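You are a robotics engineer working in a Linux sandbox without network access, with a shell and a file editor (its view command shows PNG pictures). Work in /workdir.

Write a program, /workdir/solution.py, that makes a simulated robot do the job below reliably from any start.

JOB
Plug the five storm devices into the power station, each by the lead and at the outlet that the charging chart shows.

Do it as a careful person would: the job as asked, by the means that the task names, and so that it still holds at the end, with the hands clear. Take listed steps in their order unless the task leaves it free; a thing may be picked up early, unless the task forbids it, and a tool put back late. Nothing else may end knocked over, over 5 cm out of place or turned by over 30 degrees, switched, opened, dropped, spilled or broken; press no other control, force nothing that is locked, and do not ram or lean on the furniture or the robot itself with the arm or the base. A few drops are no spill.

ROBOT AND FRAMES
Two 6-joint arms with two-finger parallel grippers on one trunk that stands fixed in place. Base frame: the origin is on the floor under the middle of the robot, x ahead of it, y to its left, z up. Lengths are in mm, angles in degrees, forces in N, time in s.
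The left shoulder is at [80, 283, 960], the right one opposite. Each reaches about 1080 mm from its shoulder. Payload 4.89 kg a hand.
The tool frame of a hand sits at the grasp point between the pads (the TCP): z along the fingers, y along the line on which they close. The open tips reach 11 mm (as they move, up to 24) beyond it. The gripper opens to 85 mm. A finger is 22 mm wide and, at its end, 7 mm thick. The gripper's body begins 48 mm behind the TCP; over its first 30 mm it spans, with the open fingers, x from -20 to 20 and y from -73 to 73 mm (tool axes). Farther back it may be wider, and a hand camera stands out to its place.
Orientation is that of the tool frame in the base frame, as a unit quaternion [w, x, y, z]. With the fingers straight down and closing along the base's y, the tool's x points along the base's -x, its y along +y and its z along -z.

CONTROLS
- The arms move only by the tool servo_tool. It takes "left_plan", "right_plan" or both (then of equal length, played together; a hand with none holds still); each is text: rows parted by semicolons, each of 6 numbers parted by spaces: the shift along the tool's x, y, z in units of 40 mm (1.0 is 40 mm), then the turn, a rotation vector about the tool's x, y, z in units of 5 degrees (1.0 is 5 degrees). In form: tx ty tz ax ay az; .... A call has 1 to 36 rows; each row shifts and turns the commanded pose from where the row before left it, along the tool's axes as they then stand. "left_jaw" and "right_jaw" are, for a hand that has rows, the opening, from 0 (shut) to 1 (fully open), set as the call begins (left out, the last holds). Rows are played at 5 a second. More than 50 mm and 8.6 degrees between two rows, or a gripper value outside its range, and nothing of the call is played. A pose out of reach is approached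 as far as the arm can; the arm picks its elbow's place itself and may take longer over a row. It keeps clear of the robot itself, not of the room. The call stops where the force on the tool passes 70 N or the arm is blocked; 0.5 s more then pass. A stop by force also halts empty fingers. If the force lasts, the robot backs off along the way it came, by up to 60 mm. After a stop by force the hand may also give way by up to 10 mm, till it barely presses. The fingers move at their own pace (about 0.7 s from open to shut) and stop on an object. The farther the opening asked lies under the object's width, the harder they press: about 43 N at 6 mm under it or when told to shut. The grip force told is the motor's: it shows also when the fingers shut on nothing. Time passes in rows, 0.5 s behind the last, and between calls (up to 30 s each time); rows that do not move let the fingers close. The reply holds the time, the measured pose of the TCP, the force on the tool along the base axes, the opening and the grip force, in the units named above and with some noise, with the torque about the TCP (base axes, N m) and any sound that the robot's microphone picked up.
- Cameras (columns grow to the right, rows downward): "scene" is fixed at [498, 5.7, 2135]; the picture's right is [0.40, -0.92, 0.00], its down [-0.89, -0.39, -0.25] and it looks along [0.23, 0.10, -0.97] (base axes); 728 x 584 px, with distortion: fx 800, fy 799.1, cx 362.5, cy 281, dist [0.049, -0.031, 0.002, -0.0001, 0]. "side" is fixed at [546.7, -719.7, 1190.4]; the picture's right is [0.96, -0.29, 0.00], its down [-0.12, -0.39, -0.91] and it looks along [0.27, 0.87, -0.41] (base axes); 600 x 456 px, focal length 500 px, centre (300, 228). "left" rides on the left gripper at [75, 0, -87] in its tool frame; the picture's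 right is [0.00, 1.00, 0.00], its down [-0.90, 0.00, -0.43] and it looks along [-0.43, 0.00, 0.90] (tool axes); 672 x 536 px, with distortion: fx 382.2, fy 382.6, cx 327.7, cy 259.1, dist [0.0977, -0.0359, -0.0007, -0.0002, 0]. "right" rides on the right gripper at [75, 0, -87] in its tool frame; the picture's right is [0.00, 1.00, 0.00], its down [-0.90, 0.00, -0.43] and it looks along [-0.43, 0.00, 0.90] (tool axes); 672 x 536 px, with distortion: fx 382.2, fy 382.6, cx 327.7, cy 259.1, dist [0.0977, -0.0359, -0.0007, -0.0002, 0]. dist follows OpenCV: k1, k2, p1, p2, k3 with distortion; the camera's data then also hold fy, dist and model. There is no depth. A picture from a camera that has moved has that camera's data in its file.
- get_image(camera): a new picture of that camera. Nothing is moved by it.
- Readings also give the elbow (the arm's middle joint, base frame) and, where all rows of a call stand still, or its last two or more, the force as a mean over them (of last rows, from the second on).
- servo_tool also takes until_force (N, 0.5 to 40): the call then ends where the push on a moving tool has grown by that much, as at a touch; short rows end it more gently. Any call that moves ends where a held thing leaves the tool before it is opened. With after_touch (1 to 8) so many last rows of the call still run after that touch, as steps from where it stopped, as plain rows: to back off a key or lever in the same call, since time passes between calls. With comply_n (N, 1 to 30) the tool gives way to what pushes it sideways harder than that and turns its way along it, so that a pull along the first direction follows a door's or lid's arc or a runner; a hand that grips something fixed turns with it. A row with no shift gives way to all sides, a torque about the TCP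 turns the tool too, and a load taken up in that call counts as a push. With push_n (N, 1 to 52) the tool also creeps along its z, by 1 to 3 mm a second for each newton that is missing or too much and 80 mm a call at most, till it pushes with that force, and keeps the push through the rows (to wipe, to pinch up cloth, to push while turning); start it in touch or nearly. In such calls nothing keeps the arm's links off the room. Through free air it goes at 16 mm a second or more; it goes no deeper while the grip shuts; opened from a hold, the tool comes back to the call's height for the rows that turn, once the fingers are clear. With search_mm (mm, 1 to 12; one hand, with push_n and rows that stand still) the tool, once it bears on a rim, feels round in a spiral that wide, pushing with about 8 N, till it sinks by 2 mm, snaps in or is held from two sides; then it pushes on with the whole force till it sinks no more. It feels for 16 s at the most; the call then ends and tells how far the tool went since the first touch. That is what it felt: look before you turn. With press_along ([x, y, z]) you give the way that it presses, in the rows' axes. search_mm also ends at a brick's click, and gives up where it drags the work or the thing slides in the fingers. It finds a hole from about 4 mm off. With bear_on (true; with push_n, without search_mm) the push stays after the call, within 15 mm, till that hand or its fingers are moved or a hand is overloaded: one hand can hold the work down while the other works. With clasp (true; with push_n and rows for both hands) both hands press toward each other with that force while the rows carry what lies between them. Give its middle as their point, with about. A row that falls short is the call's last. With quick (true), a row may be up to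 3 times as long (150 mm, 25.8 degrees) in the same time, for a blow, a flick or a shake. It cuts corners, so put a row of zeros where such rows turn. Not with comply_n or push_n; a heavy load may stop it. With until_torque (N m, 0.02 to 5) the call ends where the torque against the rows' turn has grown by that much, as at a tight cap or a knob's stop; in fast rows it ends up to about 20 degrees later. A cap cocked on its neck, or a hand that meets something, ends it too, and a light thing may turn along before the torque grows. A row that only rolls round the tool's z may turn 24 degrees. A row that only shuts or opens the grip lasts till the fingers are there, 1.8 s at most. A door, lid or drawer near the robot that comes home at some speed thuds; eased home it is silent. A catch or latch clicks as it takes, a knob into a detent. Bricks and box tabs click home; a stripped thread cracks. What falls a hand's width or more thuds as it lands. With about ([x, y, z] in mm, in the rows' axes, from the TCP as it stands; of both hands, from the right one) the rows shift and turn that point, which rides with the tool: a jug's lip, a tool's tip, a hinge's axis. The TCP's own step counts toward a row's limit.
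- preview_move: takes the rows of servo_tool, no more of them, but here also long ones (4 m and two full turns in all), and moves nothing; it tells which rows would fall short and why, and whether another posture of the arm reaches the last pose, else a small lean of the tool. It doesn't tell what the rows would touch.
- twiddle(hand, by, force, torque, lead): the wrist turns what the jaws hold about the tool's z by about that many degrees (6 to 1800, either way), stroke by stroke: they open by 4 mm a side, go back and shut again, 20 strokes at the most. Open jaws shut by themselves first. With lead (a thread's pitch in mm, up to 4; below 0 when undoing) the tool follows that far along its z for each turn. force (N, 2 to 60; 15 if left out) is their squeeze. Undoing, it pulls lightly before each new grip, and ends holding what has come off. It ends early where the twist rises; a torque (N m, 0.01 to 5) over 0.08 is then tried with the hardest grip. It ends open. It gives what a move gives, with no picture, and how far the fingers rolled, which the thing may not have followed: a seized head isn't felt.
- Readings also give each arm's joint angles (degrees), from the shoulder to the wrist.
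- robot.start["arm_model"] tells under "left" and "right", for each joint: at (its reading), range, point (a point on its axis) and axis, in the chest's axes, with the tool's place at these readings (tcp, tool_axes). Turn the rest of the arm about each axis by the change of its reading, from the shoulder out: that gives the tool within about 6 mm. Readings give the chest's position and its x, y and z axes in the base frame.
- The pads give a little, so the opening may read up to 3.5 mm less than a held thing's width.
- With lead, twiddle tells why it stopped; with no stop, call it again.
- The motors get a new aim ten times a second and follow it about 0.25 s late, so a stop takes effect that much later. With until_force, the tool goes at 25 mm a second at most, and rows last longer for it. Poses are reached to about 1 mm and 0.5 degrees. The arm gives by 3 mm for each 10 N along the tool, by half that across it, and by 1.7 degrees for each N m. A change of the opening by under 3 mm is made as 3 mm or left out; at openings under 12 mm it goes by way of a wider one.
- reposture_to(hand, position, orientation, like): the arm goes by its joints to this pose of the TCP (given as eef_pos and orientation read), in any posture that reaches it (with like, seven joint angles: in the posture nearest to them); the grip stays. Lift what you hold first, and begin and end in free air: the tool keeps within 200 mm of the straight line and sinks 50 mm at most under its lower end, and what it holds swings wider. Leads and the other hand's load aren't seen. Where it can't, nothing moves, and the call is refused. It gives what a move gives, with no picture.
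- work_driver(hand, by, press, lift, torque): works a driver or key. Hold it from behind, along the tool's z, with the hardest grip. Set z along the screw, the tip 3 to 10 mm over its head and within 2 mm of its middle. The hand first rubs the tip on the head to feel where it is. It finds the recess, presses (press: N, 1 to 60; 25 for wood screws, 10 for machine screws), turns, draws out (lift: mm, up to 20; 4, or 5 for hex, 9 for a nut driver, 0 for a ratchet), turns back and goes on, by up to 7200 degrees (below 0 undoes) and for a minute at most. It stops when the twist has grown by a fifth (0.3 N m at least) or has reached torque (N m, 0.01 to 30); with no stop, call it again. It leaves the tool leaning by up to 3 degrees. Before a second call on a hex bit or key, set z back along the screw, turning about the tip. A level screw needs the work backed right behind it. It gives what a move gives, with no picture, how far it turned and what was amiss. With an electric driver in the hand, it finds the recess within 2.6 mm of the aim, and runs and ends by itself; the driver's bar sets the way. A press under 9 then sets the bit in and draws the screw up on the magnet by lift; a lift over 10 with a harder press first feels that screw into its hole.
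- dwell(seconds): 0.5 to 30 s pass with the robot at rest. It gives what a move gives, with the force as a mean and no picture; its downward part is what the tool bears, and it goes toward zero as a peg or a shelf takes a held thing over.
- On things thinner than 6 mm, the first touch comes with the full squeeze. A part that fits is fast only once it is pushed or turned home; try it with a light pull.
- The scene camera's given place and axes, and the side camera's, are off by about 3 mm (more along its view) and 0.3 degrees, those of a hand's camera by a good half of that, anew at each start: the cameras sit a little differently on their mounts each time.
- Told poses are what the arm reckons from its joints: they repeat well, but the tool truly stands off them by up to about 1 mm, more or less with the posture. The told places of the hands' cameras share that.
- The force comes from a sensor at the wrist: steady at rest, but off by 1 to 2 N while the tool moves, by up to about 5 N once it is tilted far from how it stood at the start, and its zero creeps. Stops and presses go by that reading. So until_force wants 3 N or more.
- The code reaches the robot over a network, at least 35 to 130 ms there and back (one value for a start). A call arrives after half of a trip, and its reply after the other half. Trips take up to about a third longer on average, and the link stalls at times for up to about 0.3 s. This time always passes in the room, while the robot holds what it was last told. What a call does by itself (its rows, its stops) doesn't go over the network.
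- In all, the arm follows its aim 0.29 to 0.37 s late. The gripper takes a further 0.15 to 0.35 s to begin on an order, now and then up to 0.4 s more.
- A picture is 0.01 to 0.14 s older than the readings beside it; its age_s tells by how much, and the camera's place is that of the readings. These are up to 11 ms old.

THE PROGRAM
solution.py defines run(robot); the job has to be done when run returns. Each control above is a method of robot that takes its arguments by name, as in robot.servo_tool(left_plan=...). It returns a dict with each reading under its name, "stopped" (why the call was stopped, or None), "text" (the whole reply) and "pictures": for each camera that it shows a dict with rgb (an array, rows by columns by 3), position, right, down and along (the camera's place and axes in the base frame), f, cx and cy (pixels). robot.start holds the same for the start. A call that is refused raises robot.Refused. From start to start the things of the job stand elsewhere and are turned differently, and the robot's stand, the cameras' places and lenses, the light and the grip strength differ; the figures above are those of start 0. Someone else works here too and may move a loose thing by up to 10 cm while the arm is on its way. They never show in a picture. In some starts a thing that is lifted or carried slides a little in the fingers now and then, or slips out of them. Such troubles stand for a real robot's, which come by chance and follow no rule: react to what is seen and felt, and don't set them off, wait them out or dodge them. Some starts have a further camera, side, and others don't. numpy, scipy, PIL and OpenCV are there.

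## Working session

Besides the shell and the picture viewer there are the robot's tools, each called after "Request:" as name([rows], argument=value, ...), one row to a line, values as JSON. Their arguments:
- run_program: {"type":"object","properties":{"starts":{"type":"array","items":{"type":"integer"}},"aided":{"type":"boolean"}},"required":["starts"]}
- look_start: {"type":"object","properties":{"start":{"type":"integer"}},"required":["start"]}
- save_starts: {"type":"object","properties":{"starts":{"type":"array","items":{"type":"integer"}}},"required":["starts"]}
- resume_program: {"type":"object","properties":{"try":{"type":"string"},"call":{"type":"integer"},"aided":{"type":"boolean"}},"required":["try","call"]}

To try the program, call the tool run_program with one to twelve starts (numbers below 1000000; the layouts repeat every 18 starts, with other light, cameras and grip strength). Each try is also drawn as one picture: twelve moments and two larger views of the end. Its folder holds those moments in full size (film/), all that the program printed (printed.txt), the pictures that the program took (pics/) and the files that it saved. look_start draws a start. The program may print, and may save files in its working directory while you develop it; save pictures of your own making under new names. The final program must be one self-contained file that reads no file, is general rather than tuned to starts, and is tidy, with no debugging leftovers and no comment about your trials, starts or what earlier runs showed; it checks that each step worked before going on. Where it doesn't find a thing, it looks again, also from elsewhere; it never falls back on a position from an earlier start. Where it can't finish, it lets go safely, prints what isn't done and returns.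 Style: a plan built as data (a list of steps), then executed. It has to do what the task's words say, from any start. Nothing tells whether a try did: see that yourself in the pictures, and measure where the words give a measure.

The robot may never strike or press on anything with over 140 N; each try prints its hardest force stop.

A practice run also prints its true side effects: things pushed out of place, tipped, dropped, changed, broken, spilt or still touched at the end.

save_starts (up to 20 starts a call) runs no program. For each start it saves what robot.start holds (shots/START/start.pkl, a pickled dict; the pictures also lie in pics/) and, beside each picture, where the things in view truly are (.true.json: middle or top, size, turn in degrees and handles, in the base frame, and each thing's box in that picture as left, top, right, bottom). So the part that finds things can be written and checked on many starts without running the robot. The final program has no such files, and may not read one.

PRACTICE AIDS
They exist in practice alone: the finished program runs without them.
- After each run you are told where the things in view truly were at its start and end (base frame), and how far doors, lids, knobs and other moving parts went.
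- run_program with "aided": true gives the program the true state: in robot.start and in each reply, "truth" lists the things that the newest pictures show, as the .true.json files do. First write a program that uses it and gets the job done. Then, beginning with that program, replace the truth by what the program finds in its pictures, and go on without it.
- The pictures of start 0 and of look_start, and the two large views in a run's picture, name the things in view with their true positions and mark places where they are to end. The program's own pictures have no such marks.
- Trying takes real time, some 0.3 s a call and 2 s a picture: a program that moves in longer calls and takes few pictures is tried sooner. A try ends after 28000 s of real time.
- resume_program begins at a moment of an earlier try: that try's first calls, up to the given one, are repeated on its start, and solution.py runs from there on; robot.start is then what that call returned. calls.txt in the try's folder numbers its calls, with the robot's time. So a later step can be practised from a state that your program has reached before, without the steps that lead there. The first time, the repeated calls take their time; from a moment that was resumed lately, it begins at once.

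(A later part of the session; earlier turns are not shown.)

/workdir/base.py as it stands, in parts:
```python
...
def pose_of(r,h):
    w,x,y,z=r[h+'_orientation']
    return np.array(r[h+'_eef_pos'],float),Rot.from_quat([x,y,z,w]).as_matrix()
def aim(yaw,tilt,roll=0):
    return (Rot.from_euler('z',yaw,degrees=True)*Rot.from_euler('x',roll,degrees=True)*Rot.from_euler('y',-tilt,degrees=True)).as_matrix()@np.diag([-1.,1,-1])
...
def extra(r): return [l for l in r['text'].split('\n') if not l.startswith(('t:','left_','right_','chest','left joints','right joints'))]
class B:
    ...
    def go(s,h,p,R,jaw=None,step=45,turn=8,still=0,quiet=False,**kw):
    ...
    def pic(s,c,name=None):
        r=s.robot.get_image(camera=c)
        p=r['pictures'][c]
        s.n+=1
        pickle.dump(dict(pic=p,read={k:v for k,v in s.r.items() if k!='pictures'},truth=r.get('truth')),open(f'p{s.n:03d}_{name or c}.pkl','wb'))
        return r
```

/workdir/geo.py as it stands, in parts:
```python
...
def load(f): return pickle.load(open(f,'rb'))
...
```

View /workdir/v/a.png

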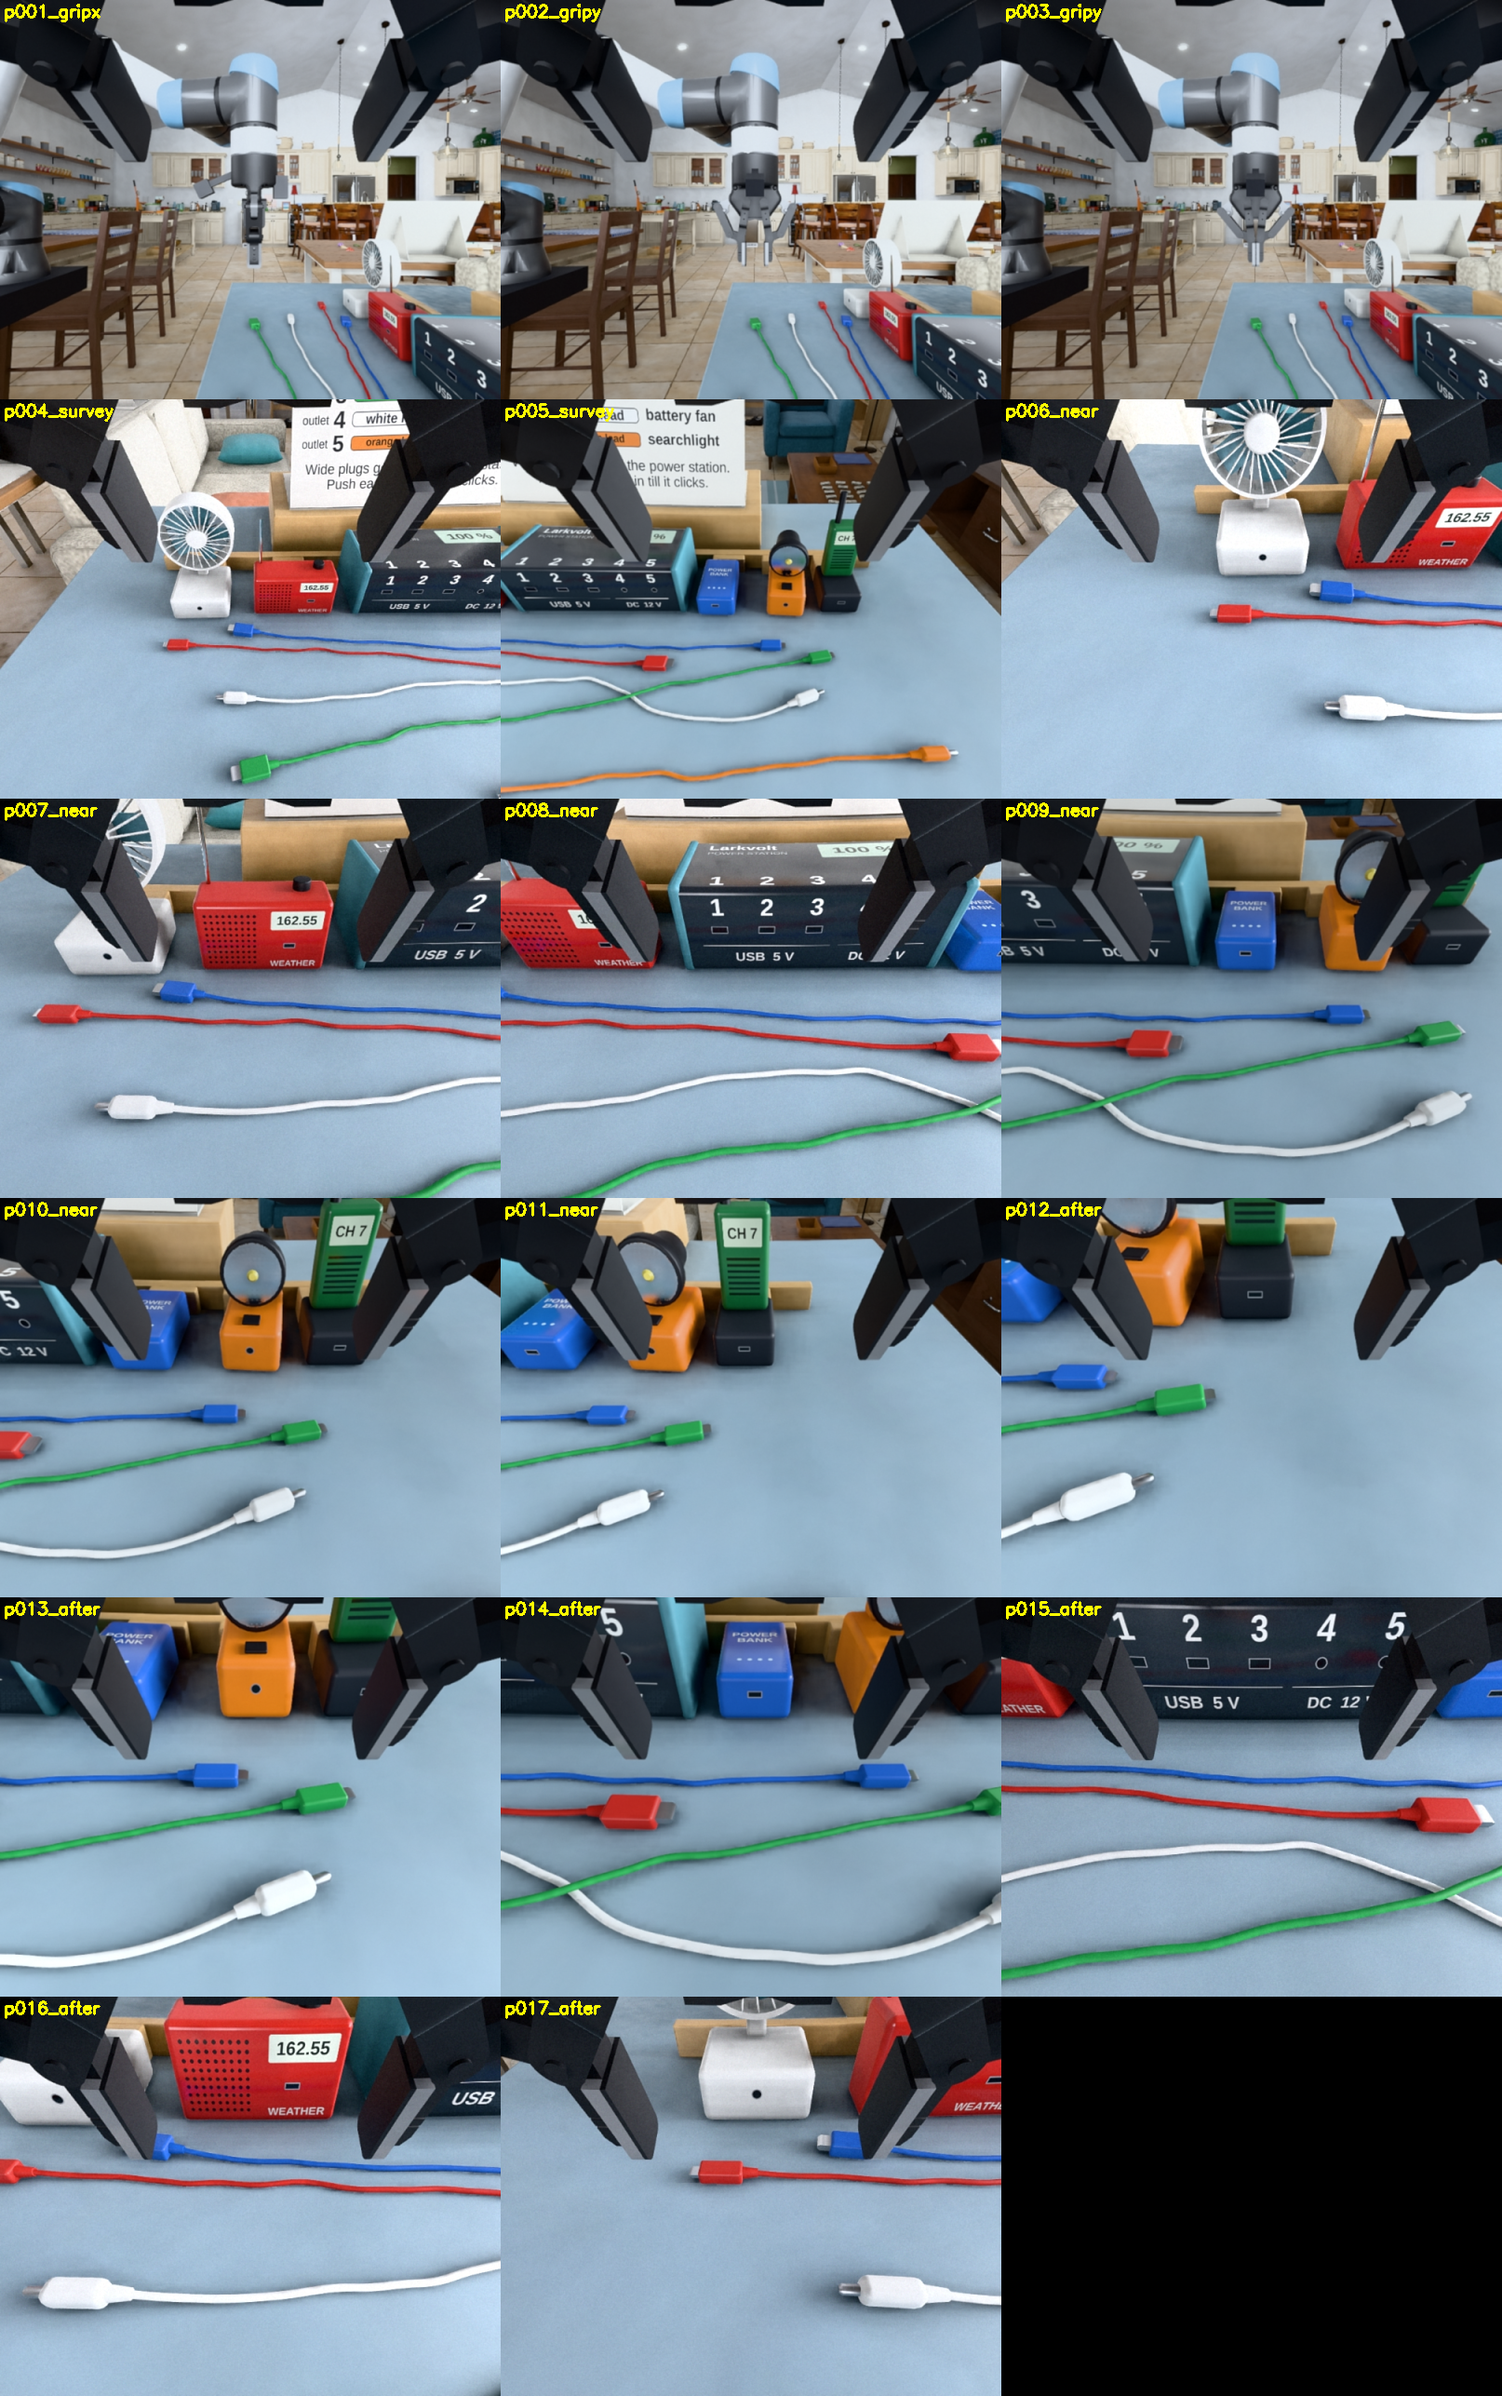

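```bash
cd /workdir && sed -n 38,200p runs/012_start3/solution.py; cat runs/012_start3/printed.txt | cut -c1-220 | head -70
```

```text
        r=s.robot.get_image(camera=c)
        p=r['pictures'][c]
        s.n+=1
        pickle.dump(dict(pic=p,read={k:v for k,v in s.r.items() if k!='pictures'},truth=r.get('truth')),open(f'p{s.n:03d}_{name or c}.pkl','wb'))
        return r
DEP={'battery fan':80,'weather radio':50,'power station':121,'power bank':105,'searchlight':100,'walkie-talkie':80}
def devs(r): return {t['name']:t for t in r['truth'] if t['name'] in DEP}
def run(robot):
    b=B(robot)
    if robot.start['left_eef_pos'][0]<531:
        b.go('left',[650,330,950],aim(90,0),jaw=0.33,quiet=True)
        b.go('left',[650,150,900],aim(0,0),jaw=0.33,quiet=True)
        b.go('right',[650,-200,1000],aim(90,65),jaw=1,quiet=True); b.pic('right','gripx')
        b.go('left',[650,150,900],aim(90,0),jaw=0.33,quiet=True); b.pic('right','gripy')
        b.go('left',[650,150,900],aim(90,0),jaw=0.0,quiet=True); b.pic('right','gripy')
    D={}
    b.go('left',[650,250,1000],aim(0,22),jaw=1,quiet=True); D.update(devs(b.pic('left','survey')))
    b.go('right',[650,-250,1000],aim(0,22),jaw=1,quiet=True); D.update(devs(b.pic('right','survey')))
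    for h,y in (('left',340),('left',200),('left',30),('right',-200),('right',-300),('right',-390)):
        b.go(h,[740,y,860],aim(0,20),jaw=1,quiet=True); D.update(devs(b.pic(h,'near')))
        if y==30: b.go('left',[650,250,1000],aim(0,22),quiet=True)
    print(D)
    for name,h in (('walkie-talkie','right'),('searchlight','right'),('power bank','right'),('power station','left'),('weather radio','left'),('battery fan','left')):
        t=D[name]; a=np.radians(t['yaw']+90); f=np.array(t['centre'][:2])-DEP[name]/2*np.array([np.cos(a),np.sin(a)])
        R=aim(0,15); 
        def tcp(x,z=758): return np.array([x,f[1],z])-R@[-11,0,23]
        if name=='power station': b.go('right',[650,-250,1000],aim(0,22),quiet=True)
        b.go(h,tcp(780,800),R,jaw=0.33,quiet=True); b.go(h,tcp(f[0]-12),R,quiet=True)
        b.go(h,tcp(900),R,step=5,until_force=30 if name=='power station' else 12)
        q,Q=pose_of(b.r,h); print('   tip at',q+Q@[-11,0,23])
        b.go(h,tcp(780,790),R,jaw=0.33,quiet=True); b.go(h,tcp(780,790),R,jaw=1,quiet=True)
        t2=devs(b.pic(h,'after')).get(name); print(name,t['centre'],t['yaw'],'->',t2 and (t2['centre'],t2['yaw']))
{'weather radio': {'name': 'weather radio', 'centre': [895.0, 195.0, 810.0], 'size': [120.0, 50.0, 140.0], 'yaw': -90.0, 'tilt': 0, 'foot_top_z': [740.0, 880.0]}, 'battery fan': {'name': 'battery fan', 'centre': [906.0, 
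go right [ 883.4 -380.   777.4] err [-29.    0.1   0.2] [-0.1  0.6 -0. ] t 37.3 F [-1.1, -0.9, -0.2] open 28.5 ["stopped in row 6 (right hand): the force on the tool changed by as much as was asked; the commanded pose no
   tip at [ 870.76191219 -379.9428953   758.04786484]
walkie-talkie [910.0, -380.0, 823.0] -90.0 -> ([911.0, -380.0, 823.0], -90.0)
go right [ 883.4 -296.5  777.4] err [-29.3  -0.7   0.1] [ 0.  -0.2 -0.2] t 45.2 F [-0.9, -0.6, 0.6] open 28.2 ["stopped in row 6 (right hand): the force on the tool changed by as much as was asked; the commanded pose now
   tip at [ 870.73670362 -297.25577539  758.18117546]
searchlight [912.0, -300.0, 794.0] -94.0 -> ([921.0, -298.0, 794.0], -90.0)
go right [ 883.4 -190.2  777.4] err [-29.1   0.8  -0.4] [-0.  -0.2  0.1] t 53.2 F [-1.8, -0.7, -0.5] open 27.5 ["stopped in row 6 (right hand): the force on the tool changed by as much as was asked; the commanded pose no
   tip at [ 870.93678657 -189.37211222  757.68118651]
power bank [916.0, -192.0, 758.0] -92.0 -> ([923.0, -191.0, 758.0], -90.0)
go left [883.4 -20.  777.4] err [-29.3  -0.5  -1.1] [0.1 0.5 0. ] t 63.3 F [-4.0, 0.5, 1.9] open 28.5 ["stopped in row 6 (left hand): the force on the tool changed by as much as was asked; the commanded pose now lies on 
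   tip at [870.50067864 -20.45713747 756.78037134]
power station [929.0, -20.0, 782.0] -90.0 -> ([930.0, -20.0, 782.0], -90.0)
go left [883.4 195.  777.4] err [-29.6   0.8  -0.1] [-0.1  0.2  0.2] t 71.2 F [-0.7, 0.9, -0.9] open 28.2 ["stopped in row 5 (left hand): the force on the tool changed by as much as was asked; the commanded pose now lies
   tip at [870.31651328 195.81271297 757.87824345]
weather radio [895.0, 195.0, 810.0] -90.0 -> ([896.0, 195.0, 810.0], -90.0)
go left [883.4 336.3 777.4] err [-29.8   0.1   0.3] [ 0.1 -0.1  0.1] t 78.7 F [-1.7, 0.9, -0.6] open 27.5 ["stopped in row 6 (left hand): the force on the tool changed by as much as was asked; the commanded pose now lies
   tip at [870.19838838 336.47058536 758.34829411]
battery fan [906.0, 337.0, 821.0] -89.0 -> ([916.0, 337.0, 821.0], -90.0)
```

```bash
cd /workdir && cat > proto.py <<'EOF'
DEP={'battery fan':90,'weather radio':50,'power station':121,'power bank':105,'searchlight':100,'walkie-talkie':80}
SOCK={'battery fan':(0,21),'weather radio':(25,29.5),'power bank':(0,20),'searchlight':(0,24),'walkie-talkie':(0,22)}
KIND={'wide':(18,11,9),'narrow':(14,10,6.5),'round':(12,12,10)}
JOBS=[('blue','narrow','power bank',None,-1),('blue','wide','power station',2,1),('red','wide','power station',1,-1),('red','narrow','weather radio',None,1),
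      ('green','wide','power station',3,1),('green','narrow','walkie-talkie',None,-1),('white','round','power station',4,-1),('white','round','battery fan',None,1),
      ('orange','round','power station',5,1),('orange','round','searchlight',None,-1)]
def devs(r): return {t['name']:t for t in r['truth'] if t['name'] in DEP}
def dirv(a): return np.array([np.cos(np.radians(a)),np.sin(np.radians(a)),0])
def face(t):
    n=dirv(t['yaw']+90); return np.array([*t['centre'][:2],740.])-DEP[t['name']]/2*n,n
PARK={'left':[560,330,1000],'right':[560,-330,1000]}
def use(b,h):
    o='left' if h=='right' else 'right'
    if np.linalg.norm(b.c[o][0]-PARK[o])>5:
        p,R=b.c[o]; b.go(o,[p[0]-20,p[1],max(p[2],900)],R,quiet=True); b.go(o,PARK[o],aim(0,22),quiet=True)
def run(robot):
    b=B(robot); D={}
    TILT,LOW=PARAM(robot)
    print('param',TILT,LOW)
    b.go('left',[650,280,1000],aim(0,22),jaw=1,quiet=True); D.update(devs(b.pic('left','survey')))
    b.go('right',[650,-220,1000],aim(0,22),jaw=1,quiet=True); D.update(devs(b.pic('right','survey')))
    for h,y in (('left',340),('left',100),('right',-200),('right',-350)):
        use(b,h); b.go(h,[760,y,860],aim(0,25),jaw=1,quiet=True); D.update(devs(b.pic(h,'near')))
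    for name,h in (('walkie-talkie','right'),('searchlight','right'),('power bank','right'),('power station','left'),('weather radio','left'),('battery fan','left')):
        f,n=face(D[name]); R=aim(0,15); use(b,h)
        def tcp(x,z=758): return np.array([x,f[1],z])-R@[-11,0,23]
        b.go(h,tcp(780,800),R,jaw=0.33,quiet=True); b.go(h,tcp(f[0]-14),R,quiet=True)
        b.go(h,tcp(873.5 if name!='power station' else 877),R,step=6,quiet=True)
        print(name,'F',b.r[h+'_wrist_force'],end=' ')
        b.go(h,tcp(810,770),R,jaw=1,quiet=True)
        t2=devs(b.pic(h,'after')).get(name); print(D[name]['centre'],D[name]['yaw'],'->',t2 and (t2['centre'],t2['yaw']))
        if t2: D[name]=t2
        b.go(h,tcp(780,800),R,quiet=True)
    used=[]
    for col,kind,dev,outlet,side in JOBS:
        name=f'{col} {kind} plug'; w,hh,tl=KIND[kind]
        T=[t for t in robot.get_image(camera='scene')['truth'] if t['name']==name and t['centre'][2]<757]
        if not T: print('not seen',name); continue
        t=max(T,key=lambda t:side*t['centre'][1]); h='left' if t['centre'][1]>0 else 'right'
        if dev!='power station': h='left' if side>0 else 'right'
        use(b,h); yaw=t['yaw']+90; yaw=(yaw+180)%360-180; d=dirv(yaw)
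        c=np.array(t['centre'])+3*d; R=aim(yaw,TILT)
        b.go(h,[c[0]-30,c[1],880],b.c[h][1],quiet=True)
        b.go(h,np.r_[c[:2],815]-24*R[:,2],R,jaw=1,quiet=True)
        T=[u for u in b.pic(h,'over_'+col)['truth'] if u['name']==name]
        if T: t=min(T,key=lambda u:np.linalg.norm(np.array(u['centre'])-c))
        yaw=(t['yaw']+90+180)%360-180; d=dirv(yaw); c=np.array(t['centre'],float)+3*d; R=aim(yaw,TILT)
        print('==',name,h,t['centre'],yaw,'tilt',t['tilt'])
        tip=np.r_[c[:2]-4*d[:2],740+LOW+11*np.sin(np.radians(TILT))]; p=tip-23.5*R[:,2]
        b.go(h,p+[0,0,25],R,jaw=(w+11)/85,still=4,quiet=True); b.go(h,p,R,step=10,quiet=True); F=b.r[h+'_wrist_force']
        b.go(h,p,R,jaw=0,still=3,quiet=True); print('  F',F,'closed',b.r[h+'_opening'],b.r[h+'_wrist_force'])
        q,Q=pose_of(b.r,h); nose=Q.T@(np.r_[c[:2]+14*d[:2],740+hh/2]-q)
        b.go(h,p+[0,0,90],R,step=25,quiet=True)
        f,n=face(D[dev]); u,z=SOCK[dev] if outlet is None else (42*(outlet-3),46)
        S=f+u*np.array([n[1],-n[0],0])+[0,0,z]; R=aim(D[dev]['yaw']+90,TILT)
        def at(gap,up=0): return S-n*gap+[0,0,up]-R@nose
        b.go(h,at(60,85-z),R,step=35,quiet=True); b.go(h,at(40),R,step=25,quiet=True)
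        T=[u for u in b.pic(h,'held_'+col)['truth'] if u['name']==name]
        if T: 
            t=min(T,key=lambda u:np.linalg.norm(np.array(u['centre'])-S)); print('  held',np.round(np.array(t['centre'])-(S-n*57),1),t['yaw']+90,t['tilt'],b.r[h+'_wrist_force'])
        b.go(h,at(tl+3),R,step=15,quiet=True); t0=b.r['t']
        b.go(h,at(tl+3),R,still=4,push_n=28,press_along=list(R.T@n),search_mm=4,quiet=True)
        q,Q=pose_of(b.r,h); print('  pushed',np.round(q+Q@nose-S,1),b.r[h+'_wrist_force'],round(b.r['t']-t0,1),extra(b.r))
        b.pic(h,'in_'+col)
        b.go(h,q,Q,jaw=(w+9)/85,still=4,quiet=True); b.go(h,q-45*Q[:,2]-8*n,Q,step=20,quiet=True)
        b.go(h,q+[-60,0,50],Q,jaw=1,quiet=True)
        T=[u for u in b.pic(h,'done_'+col)['truth'] if u['name']==name]
        if T: t=min(T,key=lambda u:np.linalg.norm(np.array(u['centre'])-S)); print('  end',np.round(np.array(t['centre'])-S,1),t['yaw']+90,t['tilt'],'t',b.r['t'])
    use(b,'left'); use(b,'right')
def PARAM(robot):
    return (15,1.0) if robot.start['left_eef_pos'][0]<531 else (8,4.3)
EOF
cat base.py proto.py > solution.py
python - <<'EOF'
import pickle,glob
for s in range(18):
    d=pickle.load(open(f'/workdir/shots/{s}/start.pkl','rb'))
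    import json
    T=json.load(open(glob.glob(f'/workdir/shots/{s}/pics/*scene.true.json')[0]))
    T=T if isinstance(T,list) else T.get('things')
    print(s,d['left_eef_pos'][0],[(t['name'].split(' plug')[0][:6],int(t['centre'][0]),int(t['centre'][1])) for t in T if t['name'].startswith('blue') and 'plug' in t['name']])
EOF
```

```text
0 669.3 [('blue w', 825, 355), ('blue n', 828, -187)]
1 626.4 [('blue w', 802, 241), ('blue n', 795, -301)]
2 534.7 [('blue w', 813, 212), ('blue n', 772, -326)]
3 530.1 [('blue w', 833, 270), ('blue n', 801, -270)]
4 606.9 [('blue w', 814, 214), ('blue n', 813, -327)]
5 542.9 [('blue w', 828, 135), ('blue n', 816, -406)]
6 470.3 [('blue w', 823, 215), ('blue n', 810, -326)]
7 527.6 [('blue w', 812, 148), ('blue n', 795, -393)]
8 522.6 [('blue w', 817, 135), ('blue n', 792, -406)]
9 594.0 [('blue w', 834, 209), ('blue n', 723, -318)]
10 597.0 [('blue w', 809, 168), ('blue n', 781, -373)]
11 566.0 [('blue w', 696, 240), ('blue n', 798, -292)]
12 528.2 [('blue w', 819, 205), ('blue n', 781, -333)]
13 613.0 [('blue w', 815, 181), ('blue n', 834, -361)]
14 531.9 [('blue w', 819, 243), ('blue n', 828, -299)]
15 487.7 [('blue w', 872, 330), ('blue n', 870, -211)]
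16 669.6 [('blue w', 820, 223), ('blue n', 811, -318)]
17 533.8 [('blue w', 815, 165), ('blue n', 811, -377)]
```

Request:
run_program(starts=[1,7,10,11], aided=true)

```text
start 1: the program crashed; ended at 20 s after 16 calls; force stops 0; side effects: none; picture: runs/013_start1/film.png
truly, at the start (base frame, mm): red lead middle [718.0, 86.0, 743.0]; red wide plug middle [782.0, -142.0, 745.0], turned -179.0 degrees; red narrow plug middle [654.0, 313.0, 745.0], turned 4.0 degrees; blue lead middle [798.0, -31.0, 742.0]; blue wide plug middle [802.0, 241.0, 745.0], turned -1.0 degrees; blue narrow plug middle [795.0, -301.0, 745.0], turned 179.0 degrees; green lead middle [745.0, -113.0, 743.0]; green wide plug middle [766.0, 186.0, 745.0], turned -4.0 degrees; green narrow plug middle [721.0, -412.0, 745.0], turned 176.0 degrees; white lead middle [706.0, 83.0, 742.0]; white round plug middle [712.0, -217.0, 746.0], turned -179.0 degrees; white round plug middle [698.0, 380.0, 746.0], turned 10.0 degrees; orange lead middle [652.0, -213.0, 742.0]; orange round plug middle [678.0, 7.0, 746.0], turned -7.0 degrees; orange round plug middle [628.0, -433.0, 746.0], turned 173.0 degrees; weather radio middle [895.0, 195.0, 810.0], turned -90.0 degrees
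truly, at the end (base frame, mm): red lead middle [718.0, 86.0, 743.0]; red wide plug middle [782.0, -142.0, 745.0], turned -179.0 degrees; red narrow plug middle [654.0, 313.0, 745.0], turned 4.0 degrees; blue lead middle [798.0, -31.0, 742.0]; blue wide plug middle [802.0, 241.0, 745.0], turned -1.0 degrees; blue narrow plug middle [795.0, -301.0, 745.0], turned 179.0 degrees; green lead middle [745.0, -113.0, 743.0]; green wide plug middle [766.0, 186.0, 745.0], turned -4.0 degrees; green narrow plug middle [721.0, -412.0, 745.0], turned 176.0 degrees; white lead middle [706.0, 83.0, 742.0]; white round plug middle [712.0, -217.0, 746.0], turned -179.0 degrees; white round plug middle [698.0, 380.0, 746.0], turned 10.0 degrees; orange lead middle [652.0, -213.0, 742.0]; orange round plug middle [678.0, 7.0, 746.0], turned -7.0 degrees; orange round plug middle [628.0, -433.0, 746.0], turned 173.0 degrees; searchlight middle [888.0, -281.0, 794.0], turned -89.0 degrees
param 8 4.3
Traceback (most recent call last):
  File "solution.py", line 67, in run
    f,n=face(D[name]); R=aim(0,15); use(b,h)
             ~^^^^^^
KeyError: 'walkie-talkie'

start 7: the program crashed; ended at 17 s after 16 calls; force stops 0; side effects: none; picture: runs/013_start7/film.png
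truly, at the start (base frame, mm): red lead middle [784.0, 82.0, 742.0]; red wide plug middle [776.0, -160.0, 745.0], turned 178.0 degrees; red narrow plug middle [791.0, 322.0, 745.0], turned -2.0 degrees; blue lead middle [804.0, -123.0, 742.0]; blue wide plug middle [812.0, 148.0, 745.0], turned -2.0 degrees; blue narrow plug middle [795.0, -393.0, 745.0], turned 178.0 degrees; green lead middle [749.0, -177.0, 742.0]; green wide plug middle [701.0, 119.0, 745.0], turned 9.0 degrees; green narrow plug middle [794.0, -472.0, 745.0], turned -170.0 degrees; white lead middle [666.0, 3.0, 742.0]; white round plug middle [642.0, -298.0, 746.0], turned 175.0 degrees; white round plug middle [692.0, 303.0, 746.0], turned -5.0 degrees; orange lead middle [728.0, -158.0, 743.0]; orange round plug middle [775.0, 56.0, 746.0], turned -7.0 degrees; orange round plug middle [707.0, -376.0, 746.0], turned 178.0 degrees; searchlight middle [877.0, -288.0, 794.0], turned -89.0 degrees
truly, at the end (base frame, mm): red lead middle [784.0, 82.0, 742.0]; red wide plug middle [776.0, -160.0, 745.0], turned 178.0 degrees; red narrow plug middle [791.0, 322.0, 745.0], turned -2.0 degrees; blue lead middle [804.0, -123.0, 742.0]; blue wide plug middle [812.0, 148.0, 745.0], turned -2.0 degrees; blue narrow plug middle [795.0, -393.0, 745.0], turned 178.0 degrees; green lead middle [749.0, -177.0, 742.0]; green wide plug middle [701.0, 119.0, 745.0], turned 9.0 degrees; green narrow plug middle [794.0, -472.0, 745.0], turned -170.0 degrees; white lead middle [666.0, 3.0, 742.0]; white round plug middle [642.0, -298.0, 746.0], turned 175.0 degrees; white round plug middle [692.0, 303.0, 746.0], turned -5.0 degrees; orange lead middle [728.0, -158.0, 743.0]; orange round plug middle [775.0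, 56.0, 746.0], turned -7.0 degrees; orange round plug middle [707.0, -376.0, 746.0], turned 178.0 degrees; searchlight middle [877.0, -288.0, 794.0], turned -89.0 degrees
param 15 1.0
Traceback (most recent call last):
  File "solution.py", line 67, in run
    f,n=face(D[name]); R=aim(0,15); use(b,h)
             ~^^^^^^
KeyError: 'walkie-talkie'

start 10: the program crashed; ended at 34 s after 28 calls; force stops 0; side effects: none; picture: runs/013_start10/film.png
truly, at the start (base frame, mm): red lead middle [788.0, 80.0, 742.0]; red wide plug middle [767.0, -160.0, 745.0], turned 171.0 degrees; red narrow plug middle [792.0, 320.0, 745.0], turned 0.0 degrees; blue lead middle [800.0, -104.0, 742.0]; blue wide plug middle [809.0, 168.0, 745.0], turned -2.0 degrees; blue narrow plug middle [781.0, -373.0, 746.0], turned 169.0 degrees; green lead middle [749.0, -72.0, 743.0]; green wide plug middle [745.0, 227.0, 745.0], turned -3.0 degrees; green narrow plug middle [735.0, -370.0, 745.0], turned -180.0 degrees; white lead middle [653.0, -19.0, 742.0]; white round plug middle [618.0, -319.0, 746.0], turned 173.0 degrees; white round plug middle [689.0, 281.0, 746.0], turned -7.0 degrees; orange lead middle [758.0, -237.0, 742.0]; orange round plug middle [692.0, -26.0, 746.0], turned 10.0 degrees; orange round plug middle [820.0, -449.0, 746.0], turned -167.0 degrees; weather radio middle [881.0, 192.0, 810.0], turned -87.0 degrees
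truly, at the end (base frame, mm): red lead middle [788.0, 80.0, 742.0]; red wide plug middle [767.0, -160.0, 745.0], turned 171.0 degrees; red narrow plug middle [792.0, 320.0, 745.0], turned 0.0 degrees; blue lead middle [800.0, -104.0, 742.0]; blue wide plug middle [809.0, 168.0, 745.0], turned -2.0 degrees; blue narrow plug middle [781.0, -373.0, 746.0], turned 169.0 degrees; green lead middle [749.0, -72.0, 743.0]; green wide plug middle [745.0, 227.0, 745.0], turned -3.0 degrees; green narrow plug middle [735.0, -370.0, 745.0], turned -180.0 degrees; white lead middle [653.0, -19.0, 742.0]; white round plug middle [618.0, -319.0, 746.0], turned 173.0 degrees; white round plug middle [689.0, 281.0, 746.0], turned -7.0 degrees; orange lead middle [758.0, -237.0, 742.0]; orange round plug middle [692.0, -26.0, 746.0], turned 10.0 degrees; orange round plug middle [820.0, -449.0, 746.0], turned -167.0 degrees; searchlight middle [921.0, -291.0, 794.0], turned -90.0 degrees
param 8 4.3
walkie-talkie F [-17.0, -5.0, 3.3] [901.0, -373.0, 823.0] -99.0 -> ([909.0, -373.0, 823.0], -95.0)
searchlight F [-10.7, -0.7, 4.5] [897.0, -286.0, 794.0] -83.0 -> ([921.0, -291.0, 794.0], -90.0)
Traceback (most recent call last):
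  File "solution.py", line 67, in run
    f,n=face(D[name]); R=aim(0,15); use(b,h)
             ~^^^^^^
KeyError: 'power bank'

start 11: the program crashed; ended at 26 s after 22 calls; force stops 0; side effects: none; picture: runs/013_start11/film.png
truly, at the start (base frame, mm): red lead middle [781.0, 174.0, 743.0]; red wide plug middle [774.0, -67.0, 747.0], turned 177.0 degrees; red narrow plug middle [783.0, 415.0, 745.0], turned 0.0 degrees; blue lead middle [748.0, -26.0, 742.0]; blue wide plug middle [696.0, 240.0, 746.0], turned 14.0 degrees; blue narrow plug middle [798.0, -292.0, 745.0], turned -169.0 degrees; green lead middle [809.0, -235.0, 742.0]; green wide plug middle [764.0, 63.0, 745.0], turned 9.0 degrees; green narrow plug middle [856.0, -531.0, 745.0], turned -171.0 degrees; white lead middle [693.0, 62.0, 743.0]; white round plug middle [665.0, -238.0, 746.0], turned 176.0 degrees; white round plug middle [720.0, 363.0, 746.0], turned -5.0 degrees; orange lead middle [681.0, -189.0, 742.0]; orange round plug middle [647.0, 30.0, 746.0], turned 9.0 degrees; orange round plug middle [717.0, -408.0, 746.0], turned -171.0 degrees; battery fan middle [871.0, 333.0, 821.0], turned -89.0 degrees
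truly, at the end (base frame, mm): red lead middle [781.0, 174.0, 743.0]; red wide plug middle [774.0, -67.0, 747.0], turned 177.0 degrees; red narrow plug middle [783.0, 415.0, 745.0], turned 0.0 degrees; blue lead middle [748.0, -26.0, 742.0]; blue wide plug middle [696.0, 240.0, 746.0], turned 14.0 degrees; blue narrow plug middle [798.0, -292.0, 745.0], turned -169.0 degrees; green lead middle [809.0, -235.0, 742.0]; green wide plug middle [764.0, 63.0, 745.0], turned 9.0 degrees; green narrow plug middle [856.0, -531.0, 745.0], turned -171.0 degrees; white lead middle [693.0, 62.0, 743.0]; white round plug middle [665.0, -238.0, 746.0], turned 176.0 degrees; white round plug middle [720.0, 363.0, 746.0], turned -5.0 degrees; orange lead middle [681.0, -189.0, 742.0]; orange round plug middle [647.0, 30.0, 746.0], turned 9.0 degrees; orange round plug middle [717.0, -408.0, 746.0], turned -171.0 degrees; walkie-talkie middle [911.0, -367.0, 823.0], turned -90.0 degrees
param 8 4.3
walkie-talkie F [-12.3, 1.1, 2.2] [904.0, -369.0, 823.0] -92.0 -> ([911.0, -367.0, 823.0], -90.0)
Traceback (most recent call last):
  File "solution.py", line 67, in run
    f,n=face(D[name]); R=aim(0,15); use(b,h)
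             ~^^^^^^
KeyError: 'searchlight'
```

```bash
cd /workdir && python - <<'EOF'
s=open('proto.py').read()
a=s.index("    b.go('left',[650,280,1000]"); e=s.index("    used=[]")
s=s[:a]+'''    for h,y in (('left',340),('left',110),('right',-130),('right',-360)):
        use(b,h); b.go(h,[640,y,990],aim(0,20),jaw=1,quiet=True); b.pic(h,'survey')
    for name,h,y in (('walkie-talkie','right',-380),('searchlight','right',-290),('power bank','right',-195),('power station','left',-20),('weather radio','left',195),('battery fan','left',335)):
        use(b,h)
        def see():
            for x,t in ((770,30),(785,50)):
                b.go(h,[x,y,800],aim(0,t),jaw=1,quiet=True); t2=devs(b.pic(h,'dev')).get(name)
                if t2: return t2
        D[name]=see()
        if not D[name]: print('no',name); continue
        f,n=face(D[name]); R=aim(0,15)
        def tcp(x,z=758): return np.array([x,f[1],z])-R@[-11,0,23]
        b.go(h,tcp(f[0]-16),R,jaw=0.33,quiet=True)
        b.go(h,tcp(873.5 if name!='power station' else 877),R,step=6,quiet=True)
        print(name,'F',b.r[h+'_wrist_force'],end=' ')
        b.go(h,tcp(830,770),R,quiet=True)
        t2=see(); print(D[name]['centre'],D[name]['yaw'],'->',t2 and (t2['centre'],t2['yaw']))
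        if t2: D[name]=t2
'''+s[e:]
s=s.replace("        if not T: print('not seen',name); continue","        if not T or not D[dev]: print('not seen',name); continue")
open('proto.py','w').write(s)
EOF
cat base.py proto.py > solution.py
```

```text
(no output)
```

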